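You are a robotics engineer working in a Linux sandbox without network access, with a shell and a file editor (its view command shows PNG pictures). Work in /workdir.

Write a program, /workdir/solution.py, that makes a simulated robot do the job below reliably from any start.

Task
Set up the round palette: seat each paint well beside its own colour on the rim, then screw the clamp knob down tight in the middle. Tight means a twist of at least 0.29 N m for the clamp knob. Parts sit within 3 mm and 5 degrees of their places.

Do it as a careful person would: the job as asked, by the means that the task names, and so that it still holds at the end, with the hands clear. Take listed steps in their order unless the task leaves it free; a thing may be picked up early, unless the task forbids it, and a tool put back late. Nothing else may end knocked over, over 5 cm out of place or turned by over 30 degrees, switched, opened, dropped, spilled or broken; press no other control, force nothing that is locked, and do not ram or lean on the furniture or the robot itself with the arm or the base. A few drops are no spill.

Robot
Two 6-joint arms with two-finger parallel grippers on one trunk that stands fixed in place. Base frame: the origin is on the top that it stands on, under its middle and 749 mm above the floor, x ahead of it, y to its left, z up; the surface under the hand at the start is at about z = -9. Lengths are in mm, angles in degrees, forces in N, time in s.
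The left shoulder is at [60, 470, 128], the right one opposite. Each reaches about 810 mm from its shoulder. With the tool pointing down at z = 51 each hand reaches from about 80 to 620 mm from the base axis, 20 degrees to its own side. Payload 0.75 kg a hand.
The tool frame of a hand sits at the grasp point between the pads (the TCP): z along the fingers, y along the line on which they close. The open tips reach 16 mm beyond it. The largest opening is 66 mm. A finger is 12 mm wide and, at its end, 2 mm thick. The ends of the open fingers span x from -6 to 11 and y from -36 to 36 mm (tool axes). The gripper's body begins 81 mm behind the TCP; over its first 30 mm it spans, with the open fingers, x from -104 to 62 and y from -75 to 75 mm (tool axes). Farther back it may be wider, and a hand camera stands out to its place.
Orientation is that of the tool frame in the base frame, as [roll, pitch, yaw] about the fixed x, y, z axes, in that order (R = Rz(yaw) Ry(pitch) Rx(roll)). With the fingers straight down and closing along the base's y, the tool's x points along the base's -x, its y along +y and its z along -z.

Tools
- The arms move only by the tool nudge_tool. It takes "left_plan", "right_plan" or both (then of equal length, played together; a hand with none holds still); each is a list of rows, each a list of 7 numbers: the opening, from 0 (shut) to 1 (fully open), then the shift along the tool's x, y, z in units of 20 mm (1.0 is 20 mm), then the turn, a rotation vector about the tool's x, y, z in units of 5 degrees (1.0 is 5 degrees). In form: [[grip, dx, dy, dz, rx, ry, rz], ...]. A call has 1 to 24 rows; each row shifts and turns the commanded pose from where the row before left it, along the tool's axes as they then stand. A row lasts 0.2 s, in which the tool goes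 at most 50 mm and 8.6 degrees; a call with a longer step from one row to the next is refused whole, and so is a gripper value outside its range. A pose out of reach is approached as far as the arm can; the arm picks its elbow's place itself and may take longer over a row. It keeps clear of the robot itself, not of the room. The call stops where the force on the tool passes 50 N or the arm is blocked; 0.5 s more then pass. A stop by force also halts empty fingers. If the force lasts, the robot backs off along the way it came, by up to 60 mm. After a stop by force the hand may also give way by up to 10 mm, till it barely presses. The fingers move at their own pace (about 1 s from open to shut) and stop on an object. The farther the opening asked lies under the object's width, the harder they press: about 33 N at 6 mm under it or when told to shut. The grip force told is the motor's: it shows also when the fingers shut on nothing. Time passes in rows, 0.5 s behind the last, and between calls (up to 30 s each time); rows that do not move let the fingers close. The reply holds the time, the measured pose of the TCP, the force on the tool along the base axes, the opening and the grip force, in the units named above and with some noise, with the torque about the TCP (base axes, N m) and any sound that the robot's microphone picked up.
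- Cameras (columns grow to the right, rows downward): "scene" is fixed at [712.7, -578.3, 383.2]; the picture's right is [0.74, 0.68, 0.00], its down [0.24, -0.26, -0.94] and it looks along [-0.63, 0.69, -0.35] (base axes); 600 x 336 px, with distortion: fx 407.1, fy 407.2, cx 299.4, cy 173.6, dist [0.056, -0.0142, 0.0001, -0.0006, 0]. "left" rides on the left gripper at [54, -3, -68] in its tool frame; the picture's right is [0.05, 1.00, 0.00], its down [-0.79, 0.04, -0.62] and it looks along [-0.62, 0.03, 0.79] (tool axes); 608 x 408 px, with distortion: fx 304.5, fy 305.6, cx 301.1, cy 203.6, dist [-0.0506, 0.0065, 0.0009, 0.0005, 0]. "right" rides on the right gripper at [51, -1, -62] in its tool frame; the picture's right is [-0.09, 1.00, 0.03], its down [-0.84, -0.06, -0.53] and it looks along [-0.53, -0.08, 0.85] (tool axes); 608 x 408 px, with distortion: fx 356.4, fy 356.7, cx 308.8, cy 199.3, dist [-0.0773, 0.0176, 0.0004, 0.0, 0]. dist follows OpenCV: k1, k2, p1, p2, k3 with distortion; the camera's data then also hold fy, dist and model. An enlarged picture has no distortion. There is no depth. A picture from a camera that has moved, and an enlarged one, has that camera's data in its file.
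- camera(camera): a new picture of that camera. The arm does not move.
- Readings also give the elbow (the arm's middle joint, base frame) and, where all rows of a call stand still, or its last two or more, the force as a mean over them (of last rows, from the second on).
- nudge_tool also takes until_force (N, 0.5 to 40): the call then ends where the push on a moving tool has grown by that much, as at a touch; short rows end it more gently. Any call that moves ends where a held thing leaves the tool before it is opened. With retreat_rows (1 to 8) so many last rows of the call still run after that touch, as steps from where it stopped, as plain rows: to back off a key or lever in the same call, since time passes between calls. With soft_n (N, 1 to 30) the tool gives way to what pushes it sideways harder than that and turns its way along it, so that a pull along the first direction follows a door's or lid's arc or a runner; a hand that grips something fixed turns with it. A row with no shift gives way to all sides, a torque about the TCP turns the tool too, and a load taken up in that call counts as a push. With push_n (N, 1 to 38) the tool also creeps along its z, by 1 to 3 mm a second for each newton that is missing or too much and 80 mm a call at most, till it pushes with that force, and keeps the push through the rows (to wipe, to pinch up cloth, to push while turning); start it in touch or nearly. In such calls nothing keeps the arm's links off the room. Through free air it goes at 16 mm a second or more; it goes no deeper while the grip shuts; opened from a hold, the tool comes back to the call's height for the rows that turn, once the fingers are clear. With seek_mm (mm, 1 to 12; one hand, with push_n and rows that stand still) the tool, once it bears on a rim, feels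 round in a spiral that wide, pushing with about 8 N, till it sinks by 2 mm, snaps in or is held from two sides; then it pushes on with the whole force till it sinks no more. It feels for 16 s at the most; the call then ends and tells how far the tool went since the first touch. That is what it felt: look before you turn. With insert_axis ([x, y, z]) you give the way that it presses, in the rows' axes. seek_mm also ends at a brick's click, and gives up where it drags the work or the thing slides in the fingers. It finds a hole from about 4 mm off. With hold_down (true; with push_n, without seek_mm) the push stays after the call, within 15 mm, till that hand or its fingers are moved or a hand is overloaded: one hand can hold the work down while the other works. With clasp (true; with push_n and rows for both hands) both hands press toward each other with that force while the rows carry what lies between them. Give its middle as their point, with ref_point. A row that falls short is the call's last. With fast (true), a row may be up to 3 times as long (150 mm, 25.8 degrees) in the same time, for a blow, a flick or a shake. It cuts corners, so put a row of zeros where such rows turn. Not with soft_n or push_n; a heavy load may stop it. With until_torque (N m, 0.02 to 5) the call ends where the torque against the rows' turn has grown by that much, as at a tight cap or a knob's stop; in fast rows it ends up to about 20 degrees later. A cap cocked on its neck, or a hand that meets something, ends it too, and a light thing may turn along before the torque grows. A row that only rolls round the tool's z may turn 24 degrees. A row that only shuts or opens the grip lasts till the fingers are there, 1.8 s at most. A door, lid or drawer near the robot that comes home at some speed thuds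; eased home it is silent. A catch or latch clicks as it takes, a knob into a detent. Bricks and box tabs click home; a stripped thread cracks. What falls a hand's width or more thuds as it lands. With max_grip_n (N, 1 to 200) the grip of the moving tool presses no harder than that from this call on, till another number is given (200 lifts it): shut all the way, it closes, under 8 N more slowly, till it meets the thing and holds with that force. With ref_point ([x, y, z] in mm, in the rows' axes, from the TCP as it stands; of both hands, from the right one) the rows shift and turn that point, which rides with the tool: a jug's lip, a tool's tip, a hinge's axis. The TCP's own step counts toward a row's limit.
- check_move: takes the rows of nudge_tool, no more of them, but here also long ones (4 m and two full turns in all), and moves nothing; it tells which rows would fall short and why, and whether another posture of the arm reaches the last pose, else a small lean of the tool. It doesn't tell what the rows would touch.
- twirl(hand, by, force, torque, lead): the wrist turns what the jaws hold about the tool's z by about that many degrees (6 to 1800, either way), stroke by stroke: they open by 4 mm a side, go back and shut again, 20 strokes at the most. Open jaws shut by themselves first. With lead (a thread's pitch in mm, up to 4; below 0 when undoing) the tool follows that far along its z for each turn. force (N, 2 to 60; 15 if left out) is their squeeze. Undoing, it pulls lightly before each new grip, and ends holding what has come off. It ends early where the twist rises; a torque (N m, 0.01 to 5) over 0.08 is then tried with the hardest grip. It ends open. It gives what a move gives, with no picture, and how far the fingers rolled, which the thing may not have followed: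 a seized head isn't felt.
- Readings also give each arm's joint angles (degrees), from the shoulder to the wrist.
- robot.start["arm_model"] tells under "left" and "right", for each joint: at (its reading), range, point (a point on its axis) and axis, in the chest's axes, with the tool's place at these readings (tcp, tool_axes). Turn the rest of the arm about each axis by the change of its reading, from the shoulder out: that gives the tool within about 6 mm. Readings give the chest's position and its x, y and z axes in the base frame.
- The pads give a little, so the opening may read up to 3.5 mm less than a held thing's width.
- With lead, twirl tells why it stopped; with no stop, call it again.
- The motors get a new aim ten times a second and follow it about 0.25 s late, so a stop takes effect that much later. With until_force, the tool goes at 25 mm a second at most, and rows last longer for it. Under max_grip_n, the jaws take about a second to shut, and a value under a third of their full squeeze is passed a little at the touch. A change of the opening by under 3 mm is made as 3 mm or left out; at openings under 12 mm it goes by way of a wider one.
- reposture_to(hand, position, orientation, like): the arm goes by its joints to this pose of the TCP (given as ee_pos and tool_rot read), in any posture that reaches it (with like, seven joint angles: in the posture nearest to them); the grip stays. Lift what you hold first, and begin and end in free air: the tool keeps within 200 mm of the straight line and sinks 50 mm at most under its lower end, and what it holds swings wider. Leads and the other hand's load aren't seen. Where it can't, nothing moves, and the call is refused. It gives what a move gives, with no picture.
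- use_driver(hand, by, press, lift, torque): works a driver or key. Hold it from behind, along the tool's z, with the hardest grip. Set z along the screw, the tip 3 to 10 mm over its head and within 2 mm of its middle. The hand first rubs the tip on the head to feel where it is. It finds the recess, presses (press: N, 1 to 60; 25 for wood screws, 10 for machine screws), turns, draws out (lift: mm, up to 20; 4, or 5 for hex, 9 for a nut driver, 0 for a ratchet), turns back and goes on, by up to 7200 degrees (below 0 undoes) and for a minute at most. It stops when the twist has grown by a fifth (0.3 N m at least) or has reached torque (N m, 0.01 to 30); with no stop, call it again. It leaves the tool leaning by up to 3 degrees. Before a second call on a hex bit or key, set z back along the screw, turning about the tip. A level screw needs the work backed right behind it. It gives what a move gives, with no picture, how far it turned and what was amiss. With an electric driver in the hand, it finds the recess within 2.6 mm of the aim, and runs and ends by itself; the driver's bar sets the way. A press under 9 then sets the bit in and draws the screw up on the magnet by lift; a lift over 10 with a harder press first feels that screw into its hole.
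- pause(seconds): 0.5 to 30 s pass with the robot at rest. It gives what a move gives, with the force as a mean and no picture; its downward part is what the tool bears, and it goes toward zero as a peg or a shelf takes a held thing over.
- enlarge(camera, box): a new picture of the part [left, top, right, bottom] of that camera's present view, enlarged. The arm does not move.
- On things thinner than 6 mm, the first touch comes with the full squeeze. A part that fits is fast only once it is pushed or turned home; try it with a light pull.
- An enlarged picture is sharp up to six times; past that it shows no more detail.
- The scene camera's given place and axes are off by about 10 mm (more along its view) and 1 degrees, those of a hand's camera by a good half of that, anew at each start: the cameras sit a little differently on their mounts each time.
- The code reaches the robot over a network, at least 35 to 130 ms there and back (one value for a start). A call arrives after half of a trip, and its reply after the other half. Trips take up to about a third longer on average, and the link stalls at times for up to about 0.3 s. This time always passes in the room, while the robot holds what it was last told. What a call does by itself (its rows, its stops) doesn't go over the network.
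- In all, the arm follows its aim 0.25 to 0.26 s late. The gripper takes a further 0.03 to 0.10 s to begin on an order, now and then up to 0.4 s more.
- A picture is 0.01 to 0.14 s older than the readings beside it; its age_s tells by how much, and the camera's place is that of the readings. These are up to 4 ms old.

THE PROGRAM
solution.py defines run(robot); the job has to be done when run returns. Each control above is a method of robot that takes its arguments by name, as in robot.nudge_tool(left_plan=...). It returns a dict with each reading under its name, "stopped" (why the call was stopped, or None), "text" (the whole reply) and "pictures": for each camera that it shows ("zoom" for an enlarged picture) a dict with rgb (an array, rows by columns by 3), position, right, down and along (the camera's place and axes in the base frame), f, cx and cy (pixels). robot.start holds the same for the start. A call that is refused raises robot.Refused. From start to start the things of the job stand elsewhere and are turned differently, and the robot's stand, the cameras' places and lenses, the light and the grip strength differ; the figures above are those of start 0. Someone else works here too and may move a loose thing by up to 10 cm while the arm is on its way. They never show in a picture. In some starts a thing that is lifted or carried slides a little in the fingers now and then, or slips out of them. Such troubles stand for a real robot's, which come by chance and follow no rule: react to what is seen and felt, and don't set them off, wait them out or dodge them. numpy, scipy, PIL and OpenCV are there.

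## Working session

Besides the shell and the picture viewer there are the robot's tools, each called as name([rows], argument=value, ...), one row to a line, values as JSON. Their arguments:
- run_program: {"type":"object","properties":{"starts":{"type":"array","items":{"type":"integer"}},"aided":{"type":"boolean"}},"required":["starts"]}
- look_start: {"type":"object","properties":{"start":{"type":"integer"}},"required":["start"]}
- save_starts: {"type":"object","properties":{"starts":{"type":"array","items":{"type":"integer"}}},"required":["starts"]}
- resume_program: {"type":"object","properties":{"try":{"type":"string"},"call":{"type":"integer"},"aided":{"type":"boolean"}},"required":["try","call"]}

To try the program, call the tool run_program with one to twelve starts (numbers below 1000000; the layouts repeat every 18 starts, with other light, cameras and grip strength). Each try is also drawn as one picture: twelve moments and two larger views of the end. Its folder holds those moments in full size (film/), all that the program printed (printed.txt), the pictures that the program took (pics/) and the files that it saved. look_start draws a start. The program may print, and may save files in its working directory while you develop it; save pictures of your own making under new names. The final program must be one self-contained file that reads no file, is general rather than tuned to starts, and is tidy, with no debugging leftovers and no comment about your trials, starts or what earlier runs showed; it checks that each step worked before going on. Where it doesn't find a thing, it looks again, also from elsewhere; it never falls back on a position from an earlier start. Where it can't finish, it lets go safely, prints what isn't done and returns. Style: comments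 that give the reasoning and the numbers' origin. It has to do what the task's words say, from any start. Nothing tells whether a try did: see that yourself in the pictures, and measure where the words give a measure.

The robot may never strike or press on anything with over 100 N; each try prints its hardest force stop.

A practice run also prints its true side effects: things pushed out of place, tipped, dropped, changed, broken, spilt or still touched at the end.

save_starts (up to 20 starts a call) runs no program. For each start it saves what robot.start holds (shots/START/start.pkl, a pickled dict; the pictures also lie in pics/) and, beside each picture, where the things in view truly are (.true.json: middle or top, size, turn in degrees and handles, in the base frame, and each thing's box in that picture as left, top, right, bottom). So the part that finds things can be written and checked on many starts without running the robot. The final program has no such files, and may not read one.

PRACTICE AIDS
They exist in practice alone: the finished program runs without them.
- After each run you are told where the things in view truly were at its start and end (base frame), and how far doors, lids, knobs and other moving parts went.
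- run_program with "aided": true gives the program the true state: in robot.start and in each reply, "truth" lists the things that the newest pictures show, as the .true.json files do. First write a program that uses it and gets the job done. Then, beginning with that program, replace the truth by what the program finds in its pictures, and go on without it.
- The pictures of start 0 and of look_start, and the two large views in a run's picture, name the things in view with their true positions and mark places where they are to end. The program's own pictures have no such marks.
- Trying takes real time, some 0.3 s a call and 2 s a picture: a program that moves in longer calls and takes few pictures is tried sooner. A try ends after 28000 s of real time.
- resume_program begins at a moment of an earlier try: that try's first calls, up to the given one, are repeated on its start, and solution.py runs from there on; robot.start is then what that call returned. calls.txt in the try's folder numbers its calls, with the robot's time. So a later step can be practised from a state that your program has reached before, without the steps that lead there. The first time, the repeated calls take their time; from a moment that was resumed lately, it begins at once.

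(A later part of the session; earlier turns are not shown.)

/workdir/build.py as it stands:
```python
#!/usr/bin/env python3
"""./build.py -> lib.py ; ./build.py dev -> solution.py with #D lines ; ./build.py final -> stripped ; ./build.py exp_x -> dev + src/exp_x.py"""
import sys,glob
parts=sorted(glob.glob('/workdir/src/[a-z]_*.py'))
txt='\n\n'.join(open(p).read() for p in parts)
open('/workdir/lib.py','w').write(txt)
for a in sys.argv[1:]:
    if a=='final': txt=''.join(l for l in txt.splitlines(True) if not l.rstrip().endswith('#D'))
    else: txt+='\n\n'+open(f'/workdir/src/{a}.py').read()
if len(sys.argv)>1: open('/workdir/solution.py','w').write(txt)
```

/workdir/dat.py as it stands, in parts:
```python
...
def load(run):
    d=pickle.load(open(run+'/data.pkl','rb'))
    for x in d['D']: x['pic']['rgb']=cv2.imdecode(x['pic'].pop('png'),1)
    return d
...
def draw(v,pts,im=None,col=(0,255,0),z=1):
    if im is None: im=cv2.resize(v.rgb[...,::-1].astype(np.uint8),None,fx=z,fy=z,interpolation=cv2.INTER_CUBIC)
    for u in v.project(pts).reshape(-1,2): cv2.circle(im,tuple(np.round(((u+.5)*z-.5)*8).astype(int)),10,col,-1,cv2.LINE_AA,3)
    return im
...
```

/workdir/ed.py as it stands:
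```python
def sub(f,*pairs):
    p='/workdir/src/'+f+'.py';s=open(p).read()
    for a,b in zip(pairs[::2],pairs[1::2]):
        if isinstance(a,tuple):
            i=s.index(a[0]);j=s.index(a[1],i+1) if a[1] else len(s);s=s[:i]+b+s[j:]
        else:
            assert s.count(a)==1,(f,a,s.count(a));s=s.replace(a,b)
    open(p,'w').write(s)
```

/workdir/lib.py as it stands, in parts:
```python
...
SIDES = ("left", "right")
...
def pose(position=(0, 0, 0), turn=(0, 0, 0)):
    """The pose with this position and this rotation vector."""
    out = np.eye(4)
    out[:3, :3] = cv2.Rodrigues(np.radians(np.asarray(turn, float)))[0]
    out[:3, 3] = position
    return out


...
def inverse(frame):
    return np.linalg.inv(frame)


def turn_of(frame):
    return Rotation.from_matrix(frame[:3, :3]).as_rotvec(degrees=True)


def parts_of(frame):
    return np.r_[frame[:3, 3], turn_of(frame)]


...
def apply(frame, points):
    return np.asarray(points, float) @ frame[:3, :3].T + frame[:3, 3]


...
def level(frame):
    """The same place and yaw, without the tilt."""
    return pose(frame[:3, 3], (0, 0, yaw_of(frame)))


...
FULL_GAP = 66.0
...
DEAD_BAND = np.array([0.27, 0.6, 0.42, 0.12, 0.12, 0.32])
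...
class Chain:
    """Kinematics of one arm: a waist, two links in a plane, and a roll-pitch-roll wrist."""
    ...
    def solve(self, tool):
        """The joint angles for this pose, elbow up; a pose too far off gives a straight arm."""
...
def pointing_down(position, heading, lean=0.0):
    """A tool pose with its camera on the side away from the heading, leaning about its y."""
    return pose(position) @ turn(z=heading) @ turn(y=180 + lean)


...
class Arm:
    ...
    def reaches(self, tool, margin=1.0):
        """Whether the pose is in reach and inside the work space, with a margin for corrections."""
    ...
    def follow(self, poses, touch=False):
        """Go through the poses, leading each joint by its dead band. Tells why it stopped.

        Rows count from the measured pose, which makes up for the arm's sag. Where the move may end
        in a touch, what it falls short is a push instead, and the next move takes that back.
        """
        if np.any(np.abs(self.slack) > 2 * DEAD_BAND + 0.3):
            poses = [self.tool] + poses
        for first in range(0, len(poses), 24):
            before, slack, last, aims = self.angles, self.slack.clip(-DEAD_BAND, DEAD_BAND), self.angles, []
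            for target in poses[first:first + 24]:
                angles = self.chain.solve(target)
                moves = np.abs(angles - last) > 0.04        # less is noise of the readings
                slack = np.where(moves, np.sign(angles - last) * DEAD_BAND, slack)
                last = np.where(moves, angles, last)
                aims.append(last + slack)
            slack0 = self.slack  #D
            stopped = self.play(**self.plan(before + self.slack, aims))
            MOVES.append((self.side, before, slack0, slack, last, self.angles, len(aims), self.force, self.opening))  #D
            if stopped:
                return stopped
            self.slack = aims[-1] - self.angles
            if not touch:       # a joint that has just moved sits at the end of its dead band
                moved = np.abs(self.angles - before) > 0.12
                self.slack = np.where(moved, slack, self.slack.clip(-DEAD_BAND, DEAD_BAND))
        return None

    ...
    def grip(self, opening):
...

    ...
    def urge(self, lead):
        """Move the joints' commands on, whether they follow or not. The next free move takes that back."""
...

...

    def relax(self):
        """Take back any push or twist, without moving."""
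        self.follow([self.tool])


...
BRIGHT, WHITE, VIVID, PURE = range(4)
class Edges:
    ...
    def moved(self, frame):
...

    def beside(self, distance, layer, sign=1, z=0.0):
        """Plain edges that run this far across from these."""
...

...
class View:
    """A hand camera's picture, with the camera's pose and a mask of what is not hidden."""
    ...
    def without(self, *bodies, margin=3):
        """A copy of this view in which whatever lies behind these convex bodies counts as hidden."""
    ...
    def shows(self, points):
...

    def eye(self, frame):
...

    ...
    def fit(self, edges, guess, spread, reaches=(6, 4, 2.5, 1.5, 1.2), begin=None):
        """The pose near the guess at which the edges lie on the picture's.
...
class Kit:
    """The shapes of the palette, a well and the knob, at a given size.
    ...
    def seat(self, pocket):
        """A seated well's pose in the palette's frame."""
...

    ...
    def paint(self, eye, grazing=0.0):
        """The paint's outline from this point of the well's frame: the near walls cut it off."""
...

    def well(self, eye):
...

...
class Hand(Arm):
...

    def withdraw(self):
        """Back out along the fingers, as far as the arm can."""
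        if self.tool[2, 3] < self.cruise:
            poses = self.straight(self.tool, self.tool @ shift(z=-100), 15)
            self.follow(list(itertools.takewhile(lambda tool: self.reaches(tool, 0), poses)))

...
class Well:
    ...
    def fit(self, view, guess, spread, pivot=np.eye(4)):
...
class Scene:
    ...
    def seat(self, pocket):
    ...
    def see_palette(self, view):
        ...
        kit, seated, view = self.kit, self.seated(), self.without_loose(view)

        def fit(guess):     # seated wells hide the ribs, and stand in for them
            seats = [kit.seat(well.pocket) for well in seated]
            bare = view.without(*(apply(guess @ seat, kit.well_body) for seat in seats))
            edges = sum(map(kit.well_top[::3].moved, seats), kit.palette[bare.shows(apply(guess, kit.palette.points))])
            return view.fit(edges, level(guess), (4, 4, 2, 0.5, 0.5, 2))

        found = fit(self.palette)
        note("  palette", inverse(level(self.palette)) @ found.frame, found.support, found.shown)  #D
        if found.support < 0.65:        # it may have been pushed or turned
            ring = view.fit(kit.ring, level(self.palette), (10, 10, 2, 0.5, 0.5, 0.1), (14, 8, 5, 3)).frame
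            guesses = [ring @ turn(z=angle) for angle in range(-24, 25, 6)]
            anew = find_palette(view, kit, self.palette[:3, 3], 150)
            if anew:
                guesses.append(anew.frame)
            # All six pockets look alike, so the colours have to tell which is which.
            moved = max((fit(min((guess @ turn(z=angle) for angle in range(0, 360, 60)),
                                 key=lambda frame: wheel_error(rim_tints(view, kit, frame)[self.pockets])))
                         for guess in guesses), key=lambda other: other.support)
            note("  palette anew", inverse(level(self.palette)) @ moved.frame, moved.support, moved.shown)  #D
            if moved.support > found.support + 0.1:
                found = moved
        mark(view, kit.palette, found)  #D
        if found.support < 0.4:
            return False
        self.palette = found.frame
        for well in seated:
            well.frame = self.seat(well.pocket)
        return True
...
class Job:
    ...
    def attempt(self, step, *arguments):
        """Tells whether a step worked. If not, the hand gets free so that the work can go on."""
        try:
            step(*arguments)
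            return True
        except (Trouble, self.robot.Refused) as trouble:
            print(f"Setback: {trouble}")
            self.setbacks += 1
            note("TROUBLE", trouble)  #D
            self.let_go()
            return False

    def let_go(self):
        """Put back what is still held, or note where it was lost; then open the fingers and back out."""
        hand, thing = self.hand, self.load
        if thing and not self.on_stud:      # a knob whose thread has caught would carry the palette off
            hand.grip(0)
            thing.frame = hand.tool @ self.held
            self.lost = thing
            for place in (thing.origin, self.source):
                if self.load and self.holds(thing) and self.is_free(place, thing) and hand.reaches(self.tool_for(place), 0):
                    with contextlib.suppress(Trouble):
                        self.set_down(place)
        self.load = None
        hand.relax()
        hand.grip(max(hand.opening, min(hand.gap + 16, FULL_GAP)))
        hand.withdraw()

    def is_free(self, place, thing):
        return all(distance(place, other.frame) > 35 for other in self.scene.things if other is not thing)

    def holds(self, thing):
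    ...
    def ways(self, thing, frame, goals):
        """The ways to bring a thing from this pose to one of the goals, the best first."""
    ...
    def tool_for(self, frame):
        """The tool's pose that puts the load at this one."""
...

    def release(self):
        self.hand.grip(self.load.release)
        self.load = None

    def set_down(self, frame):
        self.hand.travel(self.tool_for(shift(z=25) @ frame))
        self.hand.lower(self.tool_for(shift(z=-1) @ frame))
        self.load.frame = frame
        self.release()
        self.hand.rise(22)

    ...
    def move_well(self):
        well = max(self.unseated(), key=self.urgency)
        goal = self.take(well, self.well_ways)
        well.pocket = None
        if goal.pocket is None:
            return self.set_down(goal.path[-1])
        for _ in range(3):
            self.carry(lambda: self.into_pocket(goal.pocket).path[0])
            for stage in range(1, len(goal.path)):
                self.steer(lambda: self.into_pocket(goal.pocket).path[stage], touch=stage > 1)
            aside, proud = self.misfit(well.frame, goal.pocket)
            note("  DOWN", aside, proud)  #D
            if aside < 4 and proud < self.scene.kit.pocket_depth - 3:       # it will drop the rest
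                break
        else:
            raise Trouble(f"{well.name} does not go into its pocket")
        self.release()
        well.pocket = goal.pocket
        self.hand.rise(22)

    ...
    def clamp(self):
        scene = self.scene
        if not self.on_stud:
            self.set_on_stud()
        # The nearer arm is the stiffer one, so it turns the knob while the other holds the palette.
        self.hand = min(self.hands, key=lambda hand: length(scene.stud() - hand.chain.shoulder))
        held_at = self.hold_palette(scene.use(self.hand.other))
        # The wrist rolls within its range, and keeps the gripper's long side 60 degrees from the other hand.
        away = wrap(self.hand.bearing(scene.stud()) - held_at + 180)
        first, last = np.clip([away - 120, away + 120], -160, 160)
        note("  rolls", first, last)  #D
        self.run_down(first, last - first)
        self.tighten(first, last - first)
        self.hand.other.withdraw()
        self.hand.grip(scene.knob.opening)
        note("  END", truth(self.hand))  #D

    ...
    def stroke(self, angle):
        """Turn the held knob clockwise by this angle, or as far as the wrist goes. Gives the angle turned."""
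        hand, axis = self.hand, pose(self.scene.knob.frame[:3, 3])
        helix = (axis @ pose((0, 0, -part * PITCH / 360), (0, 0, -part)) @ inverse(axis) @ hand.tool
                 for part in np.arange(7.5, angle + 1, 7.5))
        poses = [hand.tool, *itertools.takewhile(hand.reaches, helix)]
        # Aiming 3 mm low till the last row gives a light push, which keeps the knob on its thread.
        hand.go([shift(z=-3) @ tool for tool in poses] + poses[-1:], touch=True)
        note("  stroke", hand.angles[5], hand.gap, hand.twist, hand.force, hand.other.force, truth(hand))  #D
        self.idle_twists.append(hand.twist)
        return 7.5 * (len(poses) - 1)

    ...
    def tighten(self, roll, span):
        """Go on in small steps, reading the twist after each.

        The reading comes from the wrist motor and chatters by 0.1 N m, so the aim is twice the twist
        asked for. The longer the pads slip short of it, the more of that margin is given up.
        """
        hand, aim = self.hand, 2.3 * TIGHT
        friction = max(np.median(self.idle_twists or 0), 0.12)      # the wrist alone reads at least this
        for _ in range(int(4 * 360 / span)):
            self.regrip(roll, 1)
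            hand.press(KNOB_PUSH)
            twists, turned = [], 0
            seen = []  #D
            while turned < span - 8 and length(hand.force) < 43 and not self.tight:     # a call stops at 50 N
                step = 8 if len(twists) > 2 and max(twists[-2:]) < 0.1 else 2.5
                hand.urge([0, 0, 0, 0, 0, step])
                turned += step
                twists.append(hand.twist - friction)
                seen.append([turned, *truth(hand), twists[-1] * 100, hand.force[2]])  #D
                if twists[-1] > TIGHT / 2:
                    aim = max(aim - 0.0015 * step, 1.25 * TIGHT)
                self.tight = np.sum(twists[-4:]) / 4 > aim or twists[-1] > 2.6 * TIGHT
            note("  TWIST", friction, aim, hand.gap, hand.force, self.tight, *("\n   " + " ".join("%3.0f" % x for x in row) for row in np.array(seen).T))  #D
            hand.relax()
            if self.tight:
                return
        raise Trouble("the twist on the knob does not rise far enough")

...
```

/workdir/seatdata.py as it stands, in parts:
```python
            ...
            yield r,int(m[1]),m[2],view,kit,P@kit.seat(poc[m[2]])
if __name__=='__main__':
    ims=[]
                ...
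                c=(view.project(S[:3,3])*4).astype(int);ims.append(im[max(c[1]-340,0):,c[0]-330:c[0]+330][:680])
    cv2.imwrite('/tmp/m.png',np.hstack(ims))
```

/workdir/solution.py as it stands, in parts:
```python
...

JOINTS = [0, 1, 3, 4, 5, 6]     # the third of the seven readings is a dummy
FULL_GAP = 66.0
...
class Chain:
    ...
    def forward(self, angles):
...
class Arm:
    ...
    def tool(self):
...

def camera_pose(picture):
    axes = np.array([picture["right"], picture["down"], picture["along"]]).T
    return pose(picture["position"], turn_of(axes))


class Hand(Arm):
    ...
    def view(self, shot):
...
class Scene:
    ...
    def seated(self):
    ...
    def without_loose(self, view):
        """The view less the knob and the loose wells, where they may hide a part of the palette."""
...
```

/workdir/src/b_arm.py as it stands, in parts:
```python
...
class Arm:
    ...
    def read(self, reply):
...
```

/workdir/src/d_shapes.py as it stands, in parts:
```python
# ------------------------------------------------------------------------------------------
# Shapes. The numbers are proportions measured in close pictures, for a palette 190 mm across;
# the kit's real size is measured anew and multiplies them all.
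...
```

```bash
cd /workdir && python3 - <<'E'
import re,glob,numpy as np
np.set_printoptions(suppress=True,precision=2,linewidth=200)
R=[]
for f in sorted(glob.glob('runs/04[4-6]_*/notes.txt')):
    L=open(f).read()
    for m in re.finditer(r'\[(\d+)\]   palette \[(.*?)\] ([\d.]+) ([\d.]+)',L):
        if int(m[1])<100: R.append([*map(float,m[2].split()),float(m[3]),float(m[4])])
    print(f,[(m[1],m[2],m[3],m[4]) for m in re.finditer(r'\[(\d+)\]   palette anew \[(.*?)\] ([\d.]+) ([\d.]+)',L)][:5])
R=np.array(R)
for a,b in((0,.2),(.2,.3),(.3,.45),(.45,.7),(.7,1.1)):
    S=R[(R[:,7]>=a)&(R[:,7]<b)];print(a,b,len(S),np.median(np.abs(S[:,:6]),0),np.percentile(np.abs(S[:,:6]),95,axis=0),np.percentile(S[:,6],[1,10,50]))
E
```

```text
runs/044_start3/notes.txt [('80', ' 8.2  7.7 -3.8  0.2  0.2 98.8', '0.14', '0.62'), ('81', ' 0.0  0.0  0.0  0.0  0.0 96.0', '0.00', '0.82'), ('82', '  0.0   0.0   0.0   0.0   0.0 156.0', '0.00', '0.81'), ('83', ' 0.0  0.0  0.0  0.0  0.0 36.0', '0.00', '0.82'), ('84', ' 0.0  0.0  0.0  0.0  0.0 96.0', '0.00', '0.80')]
runs/044_start5/notes.txt [('99', ' 1.8  0.3 -0.0 -0.1 -0.0  5.5', '0.97', '0.59'), ('100', '-6.0 -1.5  0.9 -0.7  0.4 -0.7', '0.96', '0.59'), ('108', '-8.3 -1.0  1.1 -0.6  0.9 -0.4', '0.94', '0.59'), ('124', '-0.0  0.0  0.0  0.0  0.0 96.0', '0.00', '0.95'), ('125', ' -0.0   0.0   0.0   0.0   0.0 -84.0', '0.00', '0.96')]
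runs/044_start6/notes.txt [('97', ' 8.8 -3.0  0.2 -0.2 -0.4 -0.5', '0.92', '0.71'), ('105', ' 9.5 -3.2 -0.1 -0.1  0.2 -0.1', '0.94', '0.71'), ('111', ' 1.0 -8.1  0.1 -0.2 -0.0 -0.0', '0.96', '0.97'), ('119', ' 8.8  0.1 -0.1 -0.0 -0.2  0.3', '0.92', '0.72'), ('123', ' -0.4 -16.9  -0.2   0.4   0.1  -0.9', '0.86', '0.72')]
runs/044_start8/notes.txt [('55', '-0.1  0.3 -0.7  0.3  0.0  0.2', '0.71', '0.27'), ('83', ' 35.9  20.6   0.1  -0.4  -0.3 125.5', '0.79', '0.83')]
runs/045_start3/notes.txt []
runs/045_start5/notes.txt [('41', ' 0.2 -0.3 -0.2  0.2  0.4 -0.9', '0.81', '0.58'), ('94', '-7.0 -3.9 -0.0 -0.1 -0.1 -2.7', '0.84', '0.71'), ('120', ' 4.3  4.9  0.2  0.1 -0.3 -1.2', '0.96', '0.62'), ('121', ' 5.8  6.9 -0.1 -0.3 -0.2 -1.7', '0.93', '0.65'), ('122', ' 3.0  4.5 -0.1 -0.2 -0.1 -2.7', '0.94', '0.66')]
runs/045_start6/notes.txt [('44', ' 0.8 -1.1  0.4 -0.4  0.0  0.0', '0.65', '0.58'), ('45', ' 1.3 -1.5 -0.3 -0.5 -0.1  0.5', '0.67', '0.58'), ('93', '-2.3  5.5  1.7  0.2  0.3 -7.3', '0.18', '0.71'), ('94', '-13.6  -9.2   0.1  -0.5   0.1 -19.2', '0.89', '0.80'), ('134', '-5.3  3.9 -0.3  0.2 -0.1  1.3', '0.86', '0.61')]
runs/045_start8/notes.txt [('92', ' 1.0 -5.2  0.6 -0.2 -0.4 -2.4', '0.90', '0.64')]
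runs/046_start0/notes.txt []
runs/046_start1/notes.txt []
runs/046_start2/notes.txt []
runs/046_start4/notes.txt [('60', ' 0.6 -0.6  1.6  0.1  0.4  5.3', '0.76', '0.13'), ('61', '-0.5  0.6 -0.5 -0.4  0.1 17.0', '0.84', '0.13'), ('62', ' 2.8 -6.7  0.8 -0.0  0.0  6.0', '0.81', '0.14'), ('65', ' 0.3 -0.0  2.2  0.1  0.2 -1.1', '0.93', '0.14')]
runs/046_start6/notes.txt []
runs/046_start7/notes.txt [('60', '  0.6  -0.1   0.8  -0.2  -0.1 -25.2', '0.68', '0.20'), ('61', '-0.4  0.2  0.2 -0.0  0.3  0.6', '0.77', '0.21')]
0 0.2 4 [0.5  2.7  1.   0.15 0.15 5.1 ] [3.19 7.82 3.42 0.62 0.2  9.43] [0.58 0.59 0.65]
0.2 0.3 48 [0.2 0.2 0.2 0.2 0.1 0.2] [1.58 1.23 0.86 0.5  0.46 3.39] [0.6  0.68 0.85]
0.3 0.45 66 [0.2 0.2 0.3 0.3 0.1 0.2] [1.18 0.9  0.78 0.7  0.5  1.03] [0.68 0.73 0.83]
0.45 0.7 380 [0.2 0.2 0.2 0.2 0.2 0.1] [1.7  1.5  1.   0.7  0.6  0.41] [0.36 0.75 0.84]
0.7 1.1 315 [0.2 0.2 0.3 0.2 0.2 0.1] [2.06 1.53 1.1  0.5  0.5  0.63] [0.   0.75 0.87]
```

```bash
cd /workdir && cp solution.py /tmp/sol046.py && cat > replay.py <<'E'
#!/usr/bin/env python3
"""./replay.py SOLUTION RUN lastshot : exact replay; dumps the inputs of see_palette to /tmp/sp_RUN.pkl"""
import sys,os,pickle,cv2,numpy as np,copy
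sol,run,last=sys.argv[1],sys.argv[2],int(sys.argv[3])
d=pickle.load(open(f'/workdir/runs/{run}/dbg.pkl','rb'))
os.makedirs('/tmp/rp/'+run,exist_ok=True);os.chdir('/tmp/rp/'+run)
G={'__name__':'sol'};exec(open(sol).read(),G)
class Stop(BaseException): pass
class Fake:
    class Refused(Exception): pass
    def __init__(s):
        s.log=iter(d['log']);s.n=0;s.start=dict(d['start'],pictures={})
        for h in G['SIDES']:
            x=[x for x in d['shots'] if x['side']==h][0]
            a=G['Arm'](s,h);T=a.tool@np.linalg.inv(a.chain.forward(x['readings']))@G['camera_pose'](x['pic'])
            s.start['pictures'][h]=dict(position=T[:3,3],right=T[:3,0],down=T[:3,1],along=T[:3,2])
    def camera(s,camera):
        if s.n>last: raise Stop
        x=d['shots'][s.n];s.n+=1;assert x['side']==camera
        return dict(pictures={camera:dict(x['pic'],rgb=cv2.imdecode(x['png'],1))})
    def __getattr__(s,n):
        def f(**k):
            m,_,o,i=next(s.log);assert m==n and i==s.n,(m,n,i,s.n);return o
        return f
S=[];old=G['Scene'].see_palette
def sp(self,view):
    v=self.without_loose(view)
    S.append(dict(i=view.index,frame=view.frame,clear=np.packbits(v.clear),palette=self.palette.copy(),size=self.kit.size,pockets=self.pockets,seated=[w.pocket for w in self.seated()],pic=d['shots'][view.index]['pic'],png=d['shots'][view.index]['png']))
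    r=old(self,view);S[-1]['after']=self.palette.copy();return r
G['Scene'].see_palette=sp
try: G['_run'](Fake())
except (Stop,AssertionError) as e: print(run,repr(e))
pickle.dump(S,open(f'/tmp/sp_{run}.pkl','wb'));print(run,len(S))
E
chmod +x replay.py; time (for s in 0 1 2 4 6 7; do echo $s; done | xargs -P2 -I{} ./replay.py /tmp/sol046.py 046_start{} 83); sed -n 60,102p src/d_shapes.py
```

```text
046_start0 Stop()
046_start0 45
046_start1 Stop()
046_start1 42
046_start2 Stop()
046_start2 43
046_start4 AssertionError(('nudge_tool', 'check_move', 66, 66))
046_start4 33
046_start6 Stop()
046_start6 45
046_start7 Stop()
046_start7 45
        for a, b in zip(self.corners, np.roll(self.corners, -1, 0)):
            inset = 2 * (b - a) / length(b - a)
            strips.append(Edges.line(a + inset, b - inset, int(length(b - a) / s / 2.5) - 1, WHITE, self.wall))
        self.well_strip = sum(strips[1:], strips[0])
        self.well_top = self.well_strip.beside(-self.wall / 2, WHITE, -1) + self.well_strip.beside(self.wall / 2, WHITE)
        self.well_body = np.r_[self.corners * 1.08, self.corners * 1.08 - [0, 0, self.well_height]]

    def seat(self, pocket):
        """A seated well's pose in the palette's frame."""
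        return turn(z=60 * pocket) @ shift(self.seat_radius, 0, self.well_height - self.pocket_depth)

    def shows_in_well(self, points, eye, margin):
        """Which of these points inside a well its walls do not hide from the eye."""
        at_top = points + (eye - points) * points[:, 2:] / (points[:, 2:] - eye[2])
        beyond = np.einsum("pkd,kd->pk", at_top[:, None] - self.well_strip.points, self.well_strip.across)
        return np.all(beyond < -self.wall / 2 - margin, axis=1)

    def paint(self, eye, grazing=0.0):
        """The paint's outline from this point of the well's frame: the near walls cut it off."""
        strip = self.well_strip
        behind = np.sum((strip.points - eye) * strip.across, 1) - self.wall / 2
        level_line = strip[behind > grazing * eye[2]].beside(-self.wall / 2, PURE, z=-self.paint_depth)
        return (strip[behind < 0].beside(-self.wall / 2 - 0.15, PURE)
                + level_line[self.shows_in_well(level_line.points, eye, 0)])

    def well(self, eye):
        # On a wall that is seen within 9 degrees of edge on, the paint's level merges with the wall's top.
        return self.paint(eye, grazing=0.15) + self.well_top

    def knob(self, eye):
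        """The knob's dark outline as seen from this point of its own frame."""
        angles = np.arange(0.0, 360, 5)
        low, middle, high = 3 * self.size, 5 * self.size, self.knob_height
        near = polar(1, angles) @ eye > self.flange_radius      # there the flange's lower edge shows
        flange = Edges.circle(self.flange_radius, np.where(near, low, middle), angles, BRIGHT, -1)
        head = Edges.circle(self.head_radius, high, angles, BRIGHT, -1)

        def radius_at(points, z):       # how far from the axis the line of sight passes at height z
            return length((eye + (points - eye) * ((z - eye[2]) / (points[:, 2] - eye[2]))[:, None])[:, :2])

        return (flange[np.minimum(radius_at(flange.points, high), radius_at(flange.points, high / 2))
                       > self.head_radius + 1]
                + head[radius_at(head.points, middle) > self.flange_radius + 1])
real	2m21.978s
user	4m25.457s
sys	0m4.184s
```

```bash
cd /workdir && ./build.py && cat > sp.py <<'E'
from dat import *
import glob
np.set_printoptions(suppress=True,precision=2,linewidth=200)
def cases():
    for f in sorted(glob.glob('/tmp/sp_*.pkl')):
        for c in pickle.load(open(f,'rb')):
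            c['run']=f[8:-4];yield c
def mkview(c):
    v=View(dict(c['pic'],rgb=cv2.imdecode(c['png'],1)),c['frame']);v.clear=np.unpackbits(c['clear']).reshape(v.clear.shape);return v
def edges_of(view,kit,seated,guess,k=3):
    seats=[kit.seat(p) for p in seated]
    bare=view.without(*(apply(guess@s,kit.well_body) for s in seats))
    return sum(map(kit.well_top[::k].moved,seats),kit.palette[bare.shows(apply(guess,kit.palette.points))])
if __name__=='__main__':
    ims=[]
    for c in cases():
        if (c['run'],c['i']) in (('046_start4',60),('046_start7',60)):
            v=mkview(c);kit=Kit(c['size']);e=edges_of(v,kit,c['seated'],c['palette'])
            f=v.fit(e,level(c['palette']),(4,4,2,.5,.5,2));print(parts_of(inverse(c['palette'])@f.frame),f[1:],len(e.points))
            p=apply(c['palette'],e.points);im=draw(v,p[v.shows(p)],z=2,col=(0,0,255));p=apply(f.frame,e.points);im=draw(v,p[v.shows(p)],im,z=2)
            ims.append(im[:600,:750] if c['run'][-1]=='4' else im[:600])
    cv2.imwrite('/tmp/m.png',np.hstack(ims))
E
python3 sp.py
```

```text
[ 0.73 -1.12  2.42 -0.53 -0.13 -0.55] (np.float64(0.6363636363636364), 0.2268041237113402) 194
[ 0.33 -0.13 -0.27  0.18  0.26 -0.22] (np.float64(0.6363636363636364), 0.27918781725888325) 197
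```

View /tmp/m.png

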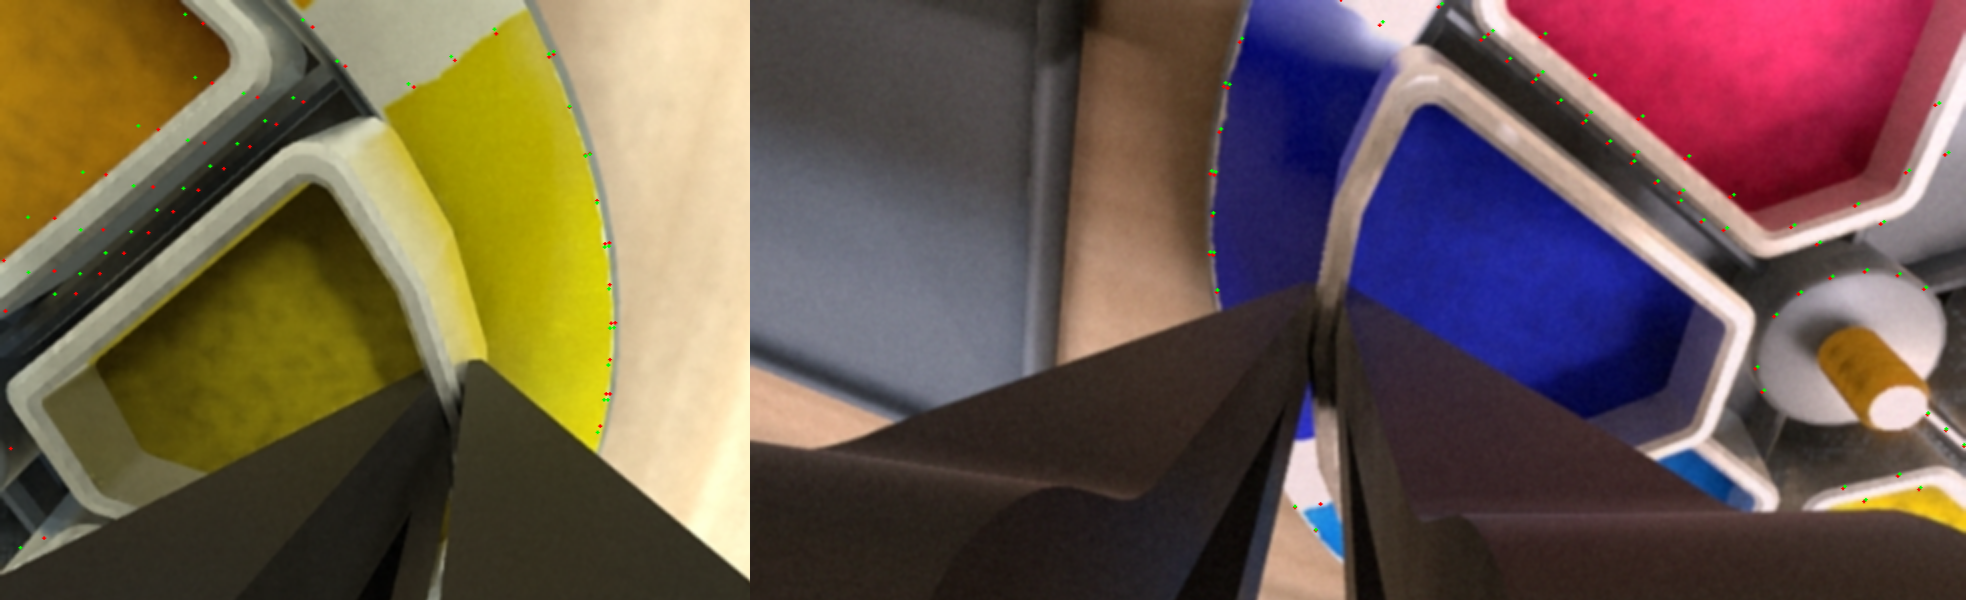

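```bash
cd /workdir && cat > sp2.py <<'E'
from sp import *
import multiprocessing as mp
def seated_edges(kit,eye,mode):
    st=kit.well_strip
    if mode==0: return kit.well_top[::3]
    far=np.sum((st.points-eye)*st.across,1)>0
    if mode==1: return kit.paint(eye,0.15)[::2]
    if mode==2: return (kit.paint(eye,0.15)+st[far].beside(kit.wall/2,WHITE))[::2]
    if mode==3: return (kit.paint(eye,9)+st[far].beside(kit.wall/2,WHITE))[::2]
V=[(0,(4,4,2,.5,.5,2),(6,4,2.5,1.5,1.2)),(1,(4,4,2,.5,.5,2),(6,4,2.5,1.5,1.2)),(2,(4,4,2,.5,.5,2),(6,4,2.5,1.5,1.2)),(3,(4,4,2,.5,.5,2),(6,4,2.5,1.5,1.2)),
   (1,(2,2,.3,.2,.2,1),(6,4,2.5,1.5,1.2)),(2,(2,2,.3,.2,.2,1),(6,4,2.5,1.5,1.2)),(0,(2,2,.3,.2,.2,1),(6,4,2.5,1.5,1.2))]
def one(c):
    v=mkview(c);kit=Kit(c['size']);rng=np.random.default_rng(c['i']);out=[]
    G=[c['palette']]+[c['palette']@pose(rng.normal(0,[1.5,1.5,.7]),(0,0,rng.normal(0,1.5))) for _ in range(2)]
    for mode,spread,reach in V:
        o=[]
        for g in G:
            seats=[kit.seat(p) for p in c['seated']]
            bare=v.without(*(apply(g@s,kit.well_body) for s in seats))
            e=sum((seated_edges(kit,v.eye(g@s),mode).moved(s) for s in seats),kit.palette[bare.shows(apply(g,kit.palette.points))])
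            f=v.fit(e,level(g),spread,reach);o.append(np.r_[parts_of(inverse(c['palette'])@f.frame),f.support,f.shown*len(e.points)])
        out.append(o)
    return out
C=[c for c in cases() if c['seated'] and not(c['run']=='046_start4' and c['i']>60)]
with mp.Pool(2) as p: R=np.array(p.map(one,C))
few=R[:,0,0,7]<110;print(len(C),few.sum())
for sel in (few,~few):
  for k,v in enumerate(V):
    S=R[sel,k];d=S[:,1:,:6]-S[:,:1,:6]
    print(v[:2],'rms',np.sqrt((S[:,0,:6]**2).mean(0))[[0,1,2,5]],'max',np.abs(S[:,0,:6]).max(0)[[0,1,2,5]],'sup',np.percentile(S[:,0,6],[0,5,50]),'perturbed rms',np.sqrt((d**2).mean((0,1)))[[0,1,2,5]])
E
time python3 sp2.py
```

```text
217 115
(0, (4, 4, 2, 0.5, 0.5, 2)) rms [0.45 0.48 0.54 0.55] max [1.88 2.   2.42 3.47] sup [0.59 0.69 0.84] perturbed rms [0.21 0.28 0.27 0.59]
(1, (4, 4, 2, 0.5, 0.5, 2)) rms [0.44 0.49 0.49 0.86] max [1.89 2.04 1.48 3.49] sup [0.65 0.72 0.85] perturbed rms [0.31 0.25 0.45 0.81]
(2, (4, 4, 2, 0.5, 0.5, 2)) rms [0.45 0.48 0.5  0.58] max [1.88 2.04 1.47 3.49] sup [0.64 0.71 0.84] perturbed rms [0.2  0.2  0.3  0.54]
(3, (4, 4, 2, 0.5, 0.5, 2)) rms [0.45 0.48 0.5  0.58] max [1.92 2.05 1.54 3.48] sup [0.66 0.71 0.83] perturbed rms [0.18 0.2  0.23 0.51]
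(1, (2, 2, 0.3, 0.2, 0.2, 1)) rms [0.43 0.46 0.28 0.75] max [1.82 1.98 0.91 3.18] sup [0.61 0.69 0.85] perturbed rms [0.28 0.22 0.36 0.79]
(2, (2, 2, 0.3, 0.2, 0.2, 1)) rms [0.43 0.45 0.28 0.53] max [1.8  1.98 0.86 3.17] sup [0.58 0.7  0.84] perturbed rms [0.16 0.16 0.32 0.35]
(0, (2, 2, 0.3, 0.2, 0.2, 1)) rms [0.43 0.46 0.27 0.49] max [1.87 1.99 0.88 3.12] sup [0.48 0.68 0.83] perturbed rms [0.16 0.16 0.33 0.45]
(0, (4, 4, 2, 0.5, 0.5, 2)) rms [0.49 0.83 0.48 0.26] max [1.77 4.7  1.79 1.2 ] sup [0.69 0.74 0.86] perturbed rms [0.07 0.05 0.04 0.36]
(1, (4, 4, 2, 0.5, 0.5, 2)) rms [0.51 0.83 0.48 0.36] max [1.81 4.63 1.45 1.34] sup [0.75 0.76 0.86] perturbed rms [0.03 0.06 0.03 0.07]
(2, (4, 4, 2, 0.5, 0.5, 2)) rms [0.5  0.83 0.48 0.3 ] max [1.73 4.67 1.5  1.2 ] sup [0.68 0.74 0.85] perturbed rms [0.03 0.03 0.04 0.07]
(3, (4, 4, 2, 0.5, 0.5, 2)) rms [0.5  0.82 0.48 0.29] max [1.75 4.67 1.61 1.15] sup [0.71 0.77 0.86] perturbed rms [0.03 0.03 0.03 0.06]
(1, (2, 2, 0.3, 0.2, 0.2, 1)) rms [0.51 0.84 0.37 0.34] max [1.83 4.68 1.1  1.27] sup [0.72 0.77 0.86] perturbed rms [0.05 0.07 0.16 0.07]
(2, (2, 2, 0.3, 0.2, 0.2, 1)) rms [0.5  0.83 0.38 0.29] max [1.8  4.71 1.1  1.19] sup [0.65 0.74 0.86] perturbed rms [0.04 0.06 0.15 0.08]
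(0, (2, 2, 0.3, 0.2, 0.2, 1)) rms [0.5  0.83 0.37 0.26] max [1.8  4.74 1.11 1.2 ] sup [0.67 0.71 0.86] perturbed rms [0.05 0.05 0.15 0.26]
real	1m28.338s
user	2m47.869s
sys	0m0.363s
```

```bash
cd /workdir && cat > /tmp/e.py <<'E'
import sys; sys.path.insert(0,'/workdir')
from ed import sub
sub('b_arm',
'''            poses = [self.tool] + poses
''','''            self.relax()
''',
('    def relax(self):',None),'''    def roll(self, angle):
        """Urge the wrist round the tool's z. The two arms count that joint opposite ways."""
        self.urge(angle * self.chain.signs * [0, 0, 0, 0, 0, 1])

    def relax(self):
        """Take back any push or twist without moving, in steps that fit into a row."""
        excess = self.slack - self.slack.clip(-DEAD_BAND, DEAD_BAND)
        steps = int(np.ceil(np.abs(excess).sum() / 5))
        for _ in range(steps):
            self.urge(-excess / steps)
''')
sub('d_shapes','''    def knob(self, eye):''','''    def seated_well(self, eye):
        """Those edges of a well's top beside which no white wall shows."""
        strip = self.well_strip[::2]
        far = np.sum((strip.points - eye) * strip.across, 1) > 0
        return strip[far].beside(self.wall / 2, WHITE) + strip[~far].beside(-self.wall / 2 - 0.15, PURE)

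    def knob(self, eye):''')
sub('h_scene',
('            edges = sum(map(kit.well_top','        found = fit(self.palette)'),'''            edges = sum((kit.seated_well(view.eye(guess @ seat)).moved(seat) for seat in seats),
                        kit.palette[bare.shows(apply(guess, kit.palette.points))])
            result = view.fit(edges, level(guess), (3, 3, 1, 0.4, 0.4, 1.5))
            return result._replace(shown=result.shown * len(edges.points) / len(kit.palette.points))

        def evidence(result):       # a short arc of the rim fits at any yaw, so the number of edges counts
            return (result.support - 0.3) * result.shown

''',
'if found.support < 0.65: ','if found.support < 0.6:  ',
'key=lambda other: other.support)','key=evidence)',
'if moved.support > found.support + 0.1:','if moved.support > found.support + 0.1 and evidence(moved) > evidence(found):')
sub('i_job',
'hand.urge([0, 0, 0, 0, 0, step])','hand.roll(step)',
'np.arange(7.5, angle + 1, 7.5)','np.arange(6.5, angle + 1, 6.5)','return 7.5 * (len','return 6.5 * (len',
'''            self.let_go()
            return False''','''            for remedy in (self.put_back, self.hand.relax, self.hand.open, self.hand.withdraw):
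                with contextlib.suppress(Trouble, self.robot.Refused):
                    remedy()
            return False''',
('    def let_go(self):','    def is_free('),'''    def put_back(self):
        """Put back what is still held, and have it looked for in any case."""
        hand, thing, self.load = self.hand, self.load, None
        if thing and not self.on_stud:      # a knob whose thread has caught would carry the palette off
            self.lost = thing
            hand.grip(0)
            thing.frame = hand.tool @ self.held
            for place in (thing.origin, self.source):
                if self.holds(thing) and self.is_free(place, thing) and hand.reaches(self.tool_for(place), 0):
                    with contextlib.suppress(Trouble):
                        return self.set_down(thing, place)

''',
'''    def release(self):
        self.hand.grip(self.load.release)
        self.load = None

    def set_down(self, frame):''','''    def release(self, thing):
        self.hand.grip(thing.release)
        self.load = None

    def set_down(self, thing, frame):''',
'''        self.load.frame = frame
        self.release()''','''        thing.frame = frame
        self.release(thing)''',
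'return self.set_down(goal.path[-1])','return self.set_down(well, goal.path[-1])',
'''        self.release()
        well.pocket''','''        self.release(well)
        well.pocket''',
'''                self.release()
                return hand''','''                self.release(knob)
                return hand''',
'self.hand.grip(scene.knob.opening)','self.hand.open()')
sub('f_hand','''    def withdraw(self):''','''    def open(self):
        """Open the fingers enough to free whatever is between them."""
        self.grip(max(self.opening, min(self.gap + 14, FULL_GAP)))

    def withdraw(self):''')
E
python3 /tmp/e.py && ./build.py && python3 - <<'E'
import pickle,sys
sys.path.insert(0,'/workdir')
from lib import *
d=pickle.load(open('/workdir/runs/046_start0/dbg.pkl','rb'))
for s in SIDES:
    c=Chain(d['start']['arm_model'][s],np.array(d['start']['chest position']));q=c.solve(pointing_down([300,0,50],10))
    print(s,c.signs,turn_of(inverse(c.forward(q))@c.forward(q+2*c.signs*[0,0,0,0,0,1])).round(2))
E
./build.py dev
```

```text
left [-1.  1.  1. -1.  1. -1.] [ 0. -0.  2.]
right [1. 1. 1. 1. 1. 1.] [0. 0. 2.]
```

run_program(starts=[0,1,2,7,9,10], aided=true)

```text
start 0: the program ran to its end; ended at 743 s after 594 calls; force stops 0; side effects: none; picture: runs/047_start0/film.png
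truly, at the start (base frame, mm): round palette middle [266.0, 30.0, 15.0], turned -66.0 degrees; scarlet paint well middle [229.0, -157.0, 8.0], turned -90.0 degrees; gamboge paint well middle [318.0, -206.0, 8.0], turned 156.0 degrees; lemon yellow paint well middle [501.0, -93.0, 2.0], turned -92.0 degrees; phthalo blue paint well middle [206.0, 241.0, 8.0], turned 118.0 degrees; ultramarine paint well middle [260.0, 355.0, 8.0], turned 80.0 degrees; permanent rose paint well middle [353.0, 254.0, 8.0], turned 9.0 degrees; clamp knob middle [224.0, -239.0, 9.0], turned 128.0 degrees; knob tray middle [307.0, -181.0, -2.0], turned -78.0 degrees; well tray middle [266.0, 299.0, -2.0], turned -77.0 degrees
truly, at the end (base frame, mm): round palette middle [264.0, 33.0, 15.0], turned -66.0 degrees; scarlet paint well middle [308.0, 28.0, 18.0], turned -96.0 degrees; gamboge paint well middle [282.0, -7.0, 18.0], turned -156.0 degrees; lemon yellow paint well middle [239.0, -2.0, 18.0], turned 144.0 degrees; phthalo blue paint well middle [221.0, 37.0, 18.0], turned 85.0 degrees; ultramarine paint well middle [247.0, 72.0, 18.0], turned 24.0 degrees; permanent rose paint well middle [290.0, 68.0, 18.0], turned -36.0 degrees; clamp knob middle [264.0, 33.0, 40.0], turned 59.0 degrees; well tray middle [266.0, 299.0, -2.0], turned -77.0 degrees; knob tray middle [307.0, -181.0, -2.0], turned -78.0 degrees
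Done: six wells are seated and the knob is tight.

start 1: the program ran to its end; ended at 815 s after 618 calls; force stops 0; side effects: none; picture: runs/047_start1/film.png
truly, at the start (base frame, mm): round palette middle [240.0, 13.0, 22.0], turned -31.0 degrees; scarlet paint well middle [334.0, 159.0, 14.0], turned 102.0 degrees; gamboge paint well middle [327.0, 300.0, 14.0], turned -47.0 degrees; lemon yellow paint well middle [269.0, -235.0, 14.0], turned -109.0 degrees; phthalo blue paint well middle [158.0, -174.0, 14.0], turned 19.0 degrees; ultramarine paint well middle [227.0, 241.0, 14.0], turned -14.0 degrees; permanent rose paint well middle [162.0, -278.0, 14.0], turned -50.0 degrees; clamp knob middle [163.0, -362.0, 9.0], turned 11.0 degrees; well tray middle [295.0, 245.0, 3.0], turned -114.0 degrees; knob tray middle [199.0, -214.0, 3.0], turned -103.0 degrees
truly, at the end (base frame, mm): round palette middle [239.0, 5.0, 22.0], turned -34.0 degrees; scarlet paint well middle [280.0, 26.0, 25.0], turned -64.0 degrees; gamboge paint well middle [277.0, -21.0, 25.0], turned -124.0 degrees; lemon yellow paint well middle [236.0, -41.0, 25.0], turned 177.0 degrees; phthalo blue paint well middle [197.0, -15.0, 25.0], turned 117.0 degrees; ultramarine paint well middle [200.0, 30.0, 25.0], turned 57.0 degrees; permanent rose paint well middle [242.0, 50.0, 25.0], turned -4.0 degrees; clamp knob middle [239.0, 5.0, 48.0], turned 60.0 degrees; well tray middle [295.0, 245.0, 3.0], turned -114.0 degrees; knob tray middle [199.0, -214.0, 3.0], turned -103.0 degrees
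Setback: the right arm did not get there: stopped in row 5 (right hand): the held thing left the tool; the commanded pose is now the measured one
Setback: the right arm did not get there: stopped in row 6 (right hand): the held thing left the tool; the commanded pose is now the measured one
Done: six wells are seated and the knob is tight.

start 2: the program ran to its end; ended at 713 s after 541 calls; force stops 0; side effects: none; picture: runs/047_start2/film.png
truly, at the start (base frame, mm): round palette middle [274.0, 63.0, 14.0], turned -84.0 degrees; scarlet paint well middle [257.0, 247.0, 7.0], turned 158.0 degrees; gamboge paint well middle [204.0, -105.0, 7.0], turned -102.0 degrees; lemon yellow paint well middle [335.0, 350.0, 7.0], turned 23.0 degrees; phthalo blue paint well middle [457.0, 136.0, 1.0], turned 38.0 degrees; ultramarine paint well middle [286.0, -231.0, 7.0], turned -3.0 degrees; permanent rose paint well middle [323.0, -121.0, 7.0], turned -120.0 degrees; clamp knob middle [87.0, -287.0, 2.0], turned 21.0 degrees; knob tray middle [264.0, -175.0, -2.0], turned -95.0 degrees; well tray middle [321.0, 303.0, -2.0], turned -100.0 degrees
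truly, at the end (base frame, mm): round palette middle [277.0, 67.0, 14.0], turned -84.0 degrees; scarlet paint well middle [314.0, 50.0, 16.0], turned -114.0 degrees; gamboge paint well middle [281.0, 27.0, 16.0], turned -174.0 degrees; lemon yellow paint well middle [244.0, 44.0, 16.0], turned 126.0 degrees; phthalo blue paint well middle [240.0, 84.0, 16.0], turned 66.0 degrees; ultramarine paint well middle [273.0, 109.0, 16.0], turned 6.0 degrees; permanent rose paint well middle [310.0, 91.0, 16.0], turned -54.0 degrees; clamp knob middle [277.0, 67.0, 37.0], turned 68.0 degrees; well tray middle [321.0, 303.0, -2.0], turned -100.0 degrees; knob tray middle [264.0, -175.0, -2.0], turned -95.0 degrees
Done: six wells are seated and the knob is tight.

start 7: the program ran to its end; ended at 755 s after 575 calls; force stops 0; side effects: none; picture: runs/047_start7/film.png
truly, at the start (base frame, mm): round palette middle [174.0, 38.0, 18.0], turned -74.0 degrees; scarlet paint well middle [153.0, -180.0, 11.0], turned 136.0 degrees; gamboge paint well middle [116.0, 207.0, 11.0], turned 32.0 degrees; lemon yellow paint well middle [407.0, -157.0, 5.0], turned 169.0 degrees; phthalo blue paint well middle [426.0, 80.0, 5.0], turned 123.0 degrees; ultramarine paint well middle [208.0, 332.0, 11.0], turned 113.0 degrees; permanent rose paint well middle [222.0, -222.0, 11.0], turned 152.0 degrees; clamp knob middle [132.0, -246.0, 11.0], turned -89.0 degrees; knob tray middle [213.0, -196.0, 0.0], turned -87.0 degrees; well tray middle [176.0, 270.0, 0.0], turned -86.0 degrees
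truly, at the end (base frame, mm): round palette middle [174.0, 34.0, 18.0], turned -80.0 degrees; scarlet paint well middle [217.0, 17.0, 21.0], turned -110.0 degrees; gamboge paint well middle [183.0, -13.0, 21.0], turned -170.0 degrees; lemon yellow paint well middle [138.0, 4.0, 21.0], turned 130.0 degrees; phthalo blue paint well middle [130.0, 49.0, 21.0], turned 70.0 degrees; ultramarine paint well middle [166.0, 80.0, 21.0], turned 10.0 degrees; permanent rose paint well middle [210.0, 64.0, 21.0], turned -50.0 degrees; clamp knob middle [174.0, 34.0, 45.0], turned -158.0 degrees; well tray middle [176.0, 270.0, 0.0], turned -86.0 degrees; knob tray middle [213.0, -196.0, 0.0], turned -87.0 degrees
Done: six wells are seated and the knob is tight.

start 9: the program ran to its end; ended at 668 s after 519 calls; force stops 0; side effects: none; picture: runs/047_start9/film.png
truly, at the start (base frame, mm): round palette middle [176.0, 40.0, 17.0], turned 106.0 degrees; scarlet paint well middle [90.0, 200.0, 10.0], turned 40.0 degrees; gamboge paint well middle [304.0, -137.0, 10.0], turned -31.0 degrees; lemon yellow paint well middle [148.0, 322.0, 10.0], turned -2.0 degrees; phthalo blue paint well middle [16.0, -94.0, 4.0], turned -82.0 degrees; ultramarine paint well middle [224.0, -240.0, 10.0], turned 140.0 degrees; permanent rose paint well middle [196.0, 221.0, 10.0], turned -137.0 degrees; clamp knob middle [219.0, 340.0, 11.0], turned 32.0 degrees; well tray middle [240.0, -196.0, 0.0], turned 91.0 degrees; knob tray middle [139.0, 265.0, 0.0], turned 99.0 degrees
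truly, at the end (base frame, mm): round palette middle [177.0, 46.0, 17.0], turned 106.0 degrees; scarlet paint well middle [134.0, 57.0, 20.0], turned 76.0 degrees; gamboge paint well middle [165.0, 88.0, 20.0], turned 16.0 degrees; lemon yellow paint well middle [207.0, 77.0, 20.0], turned -44.0 degrees; phthalo blue paint well middle [218.0, 35.0, 20.0], turned -104.0 degrees; ultramarine paint well middle [188.0, 4.0, 20.0], turned -164.0 degrees; permanent rose paint well middle [147.0, 15.0, 20.0], turned 136.0 degrees; clamp knob middle [177.0, 46.0, 42.0], turned -171.0 degrees; knob tray middle [139.0, 265.0, 0.0], turned 99.0 degrees; well tray middle [240.0, -196.0, 0.0], turned 91.0 degrees
Done: six wells are seated and the knob is tight.

start 10: the program ran to its end; ended at 745 s after 550 calls; force stops 0; side effects: none; picture: runs/047_start10/film.png
truly, at the start (base frame, mm): round palette middle [230.0, 70.0, 22.0], turned -5.0 degrees; scarlet paint well middle [235.0, -130.0, 14.0], turned -93.0 degrees; gamboge paint well middle [235.0, 270.0, 14.0], turned 76.0 degrees; lemon yellow paint well middle [141.0, -131.0, 14.0], turned 70.0 degrees; phthalo blue paint well middle [529.0, 51.0, 9.0], turned -54.0 degrees; ultramarine paint well middle [316.0, 338.0, 14.0], turned 75.0 degrees; permanent rose paint well middle [194.0, -245.0, 14.0], turned 164.0 degrees; clamp knob middle [102.0, -206.0, 15.0], turned -173.0 degrees; knob tray middle [190.0, -180.0, 4.0], turned -100.0 degrees; well tray middle [293.0, 291.0, 4.0], turned -100.0 degrees
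truly, at the end (base frame, mm): round palette middle [234.0, 71.0, 22.0], turned -7.0 degrees; scarlet paint well middle [260.0, 106.0, 25.0], turned -38.0 degrees; gamboge paint well middle [277.0, 66.0, 25.0], turned -98.0 degrees; lemon yellow paint well middle [250.0, 31.0, 25.0], turned -158.0 degrees; phthalo blue paint well middle [207.0, 37.0, 25.0], turned 142.0 degrees; ultramarine paint well middle [190.0, 77.0, 25.0], turned 82.0 degrees; permanent rose paint well middle [218.0, 112.0, 25.0], turned 23.0 degrees; clamp knob middle [234.0, 71.0, 47.0], turned -57.0 degrees; well tray middle [293.0, 291.0, 4.0], turned -100.0 degrees; knob tray middle [190.0, -180.0, 4.0], turned -100.0 degrees
Setback: the right arm did not get there: stopped in row 5 (right hand): the held thing left the tool; the commanded pose is now the measured one
Done: six wells are seated and the knob is tight.
```

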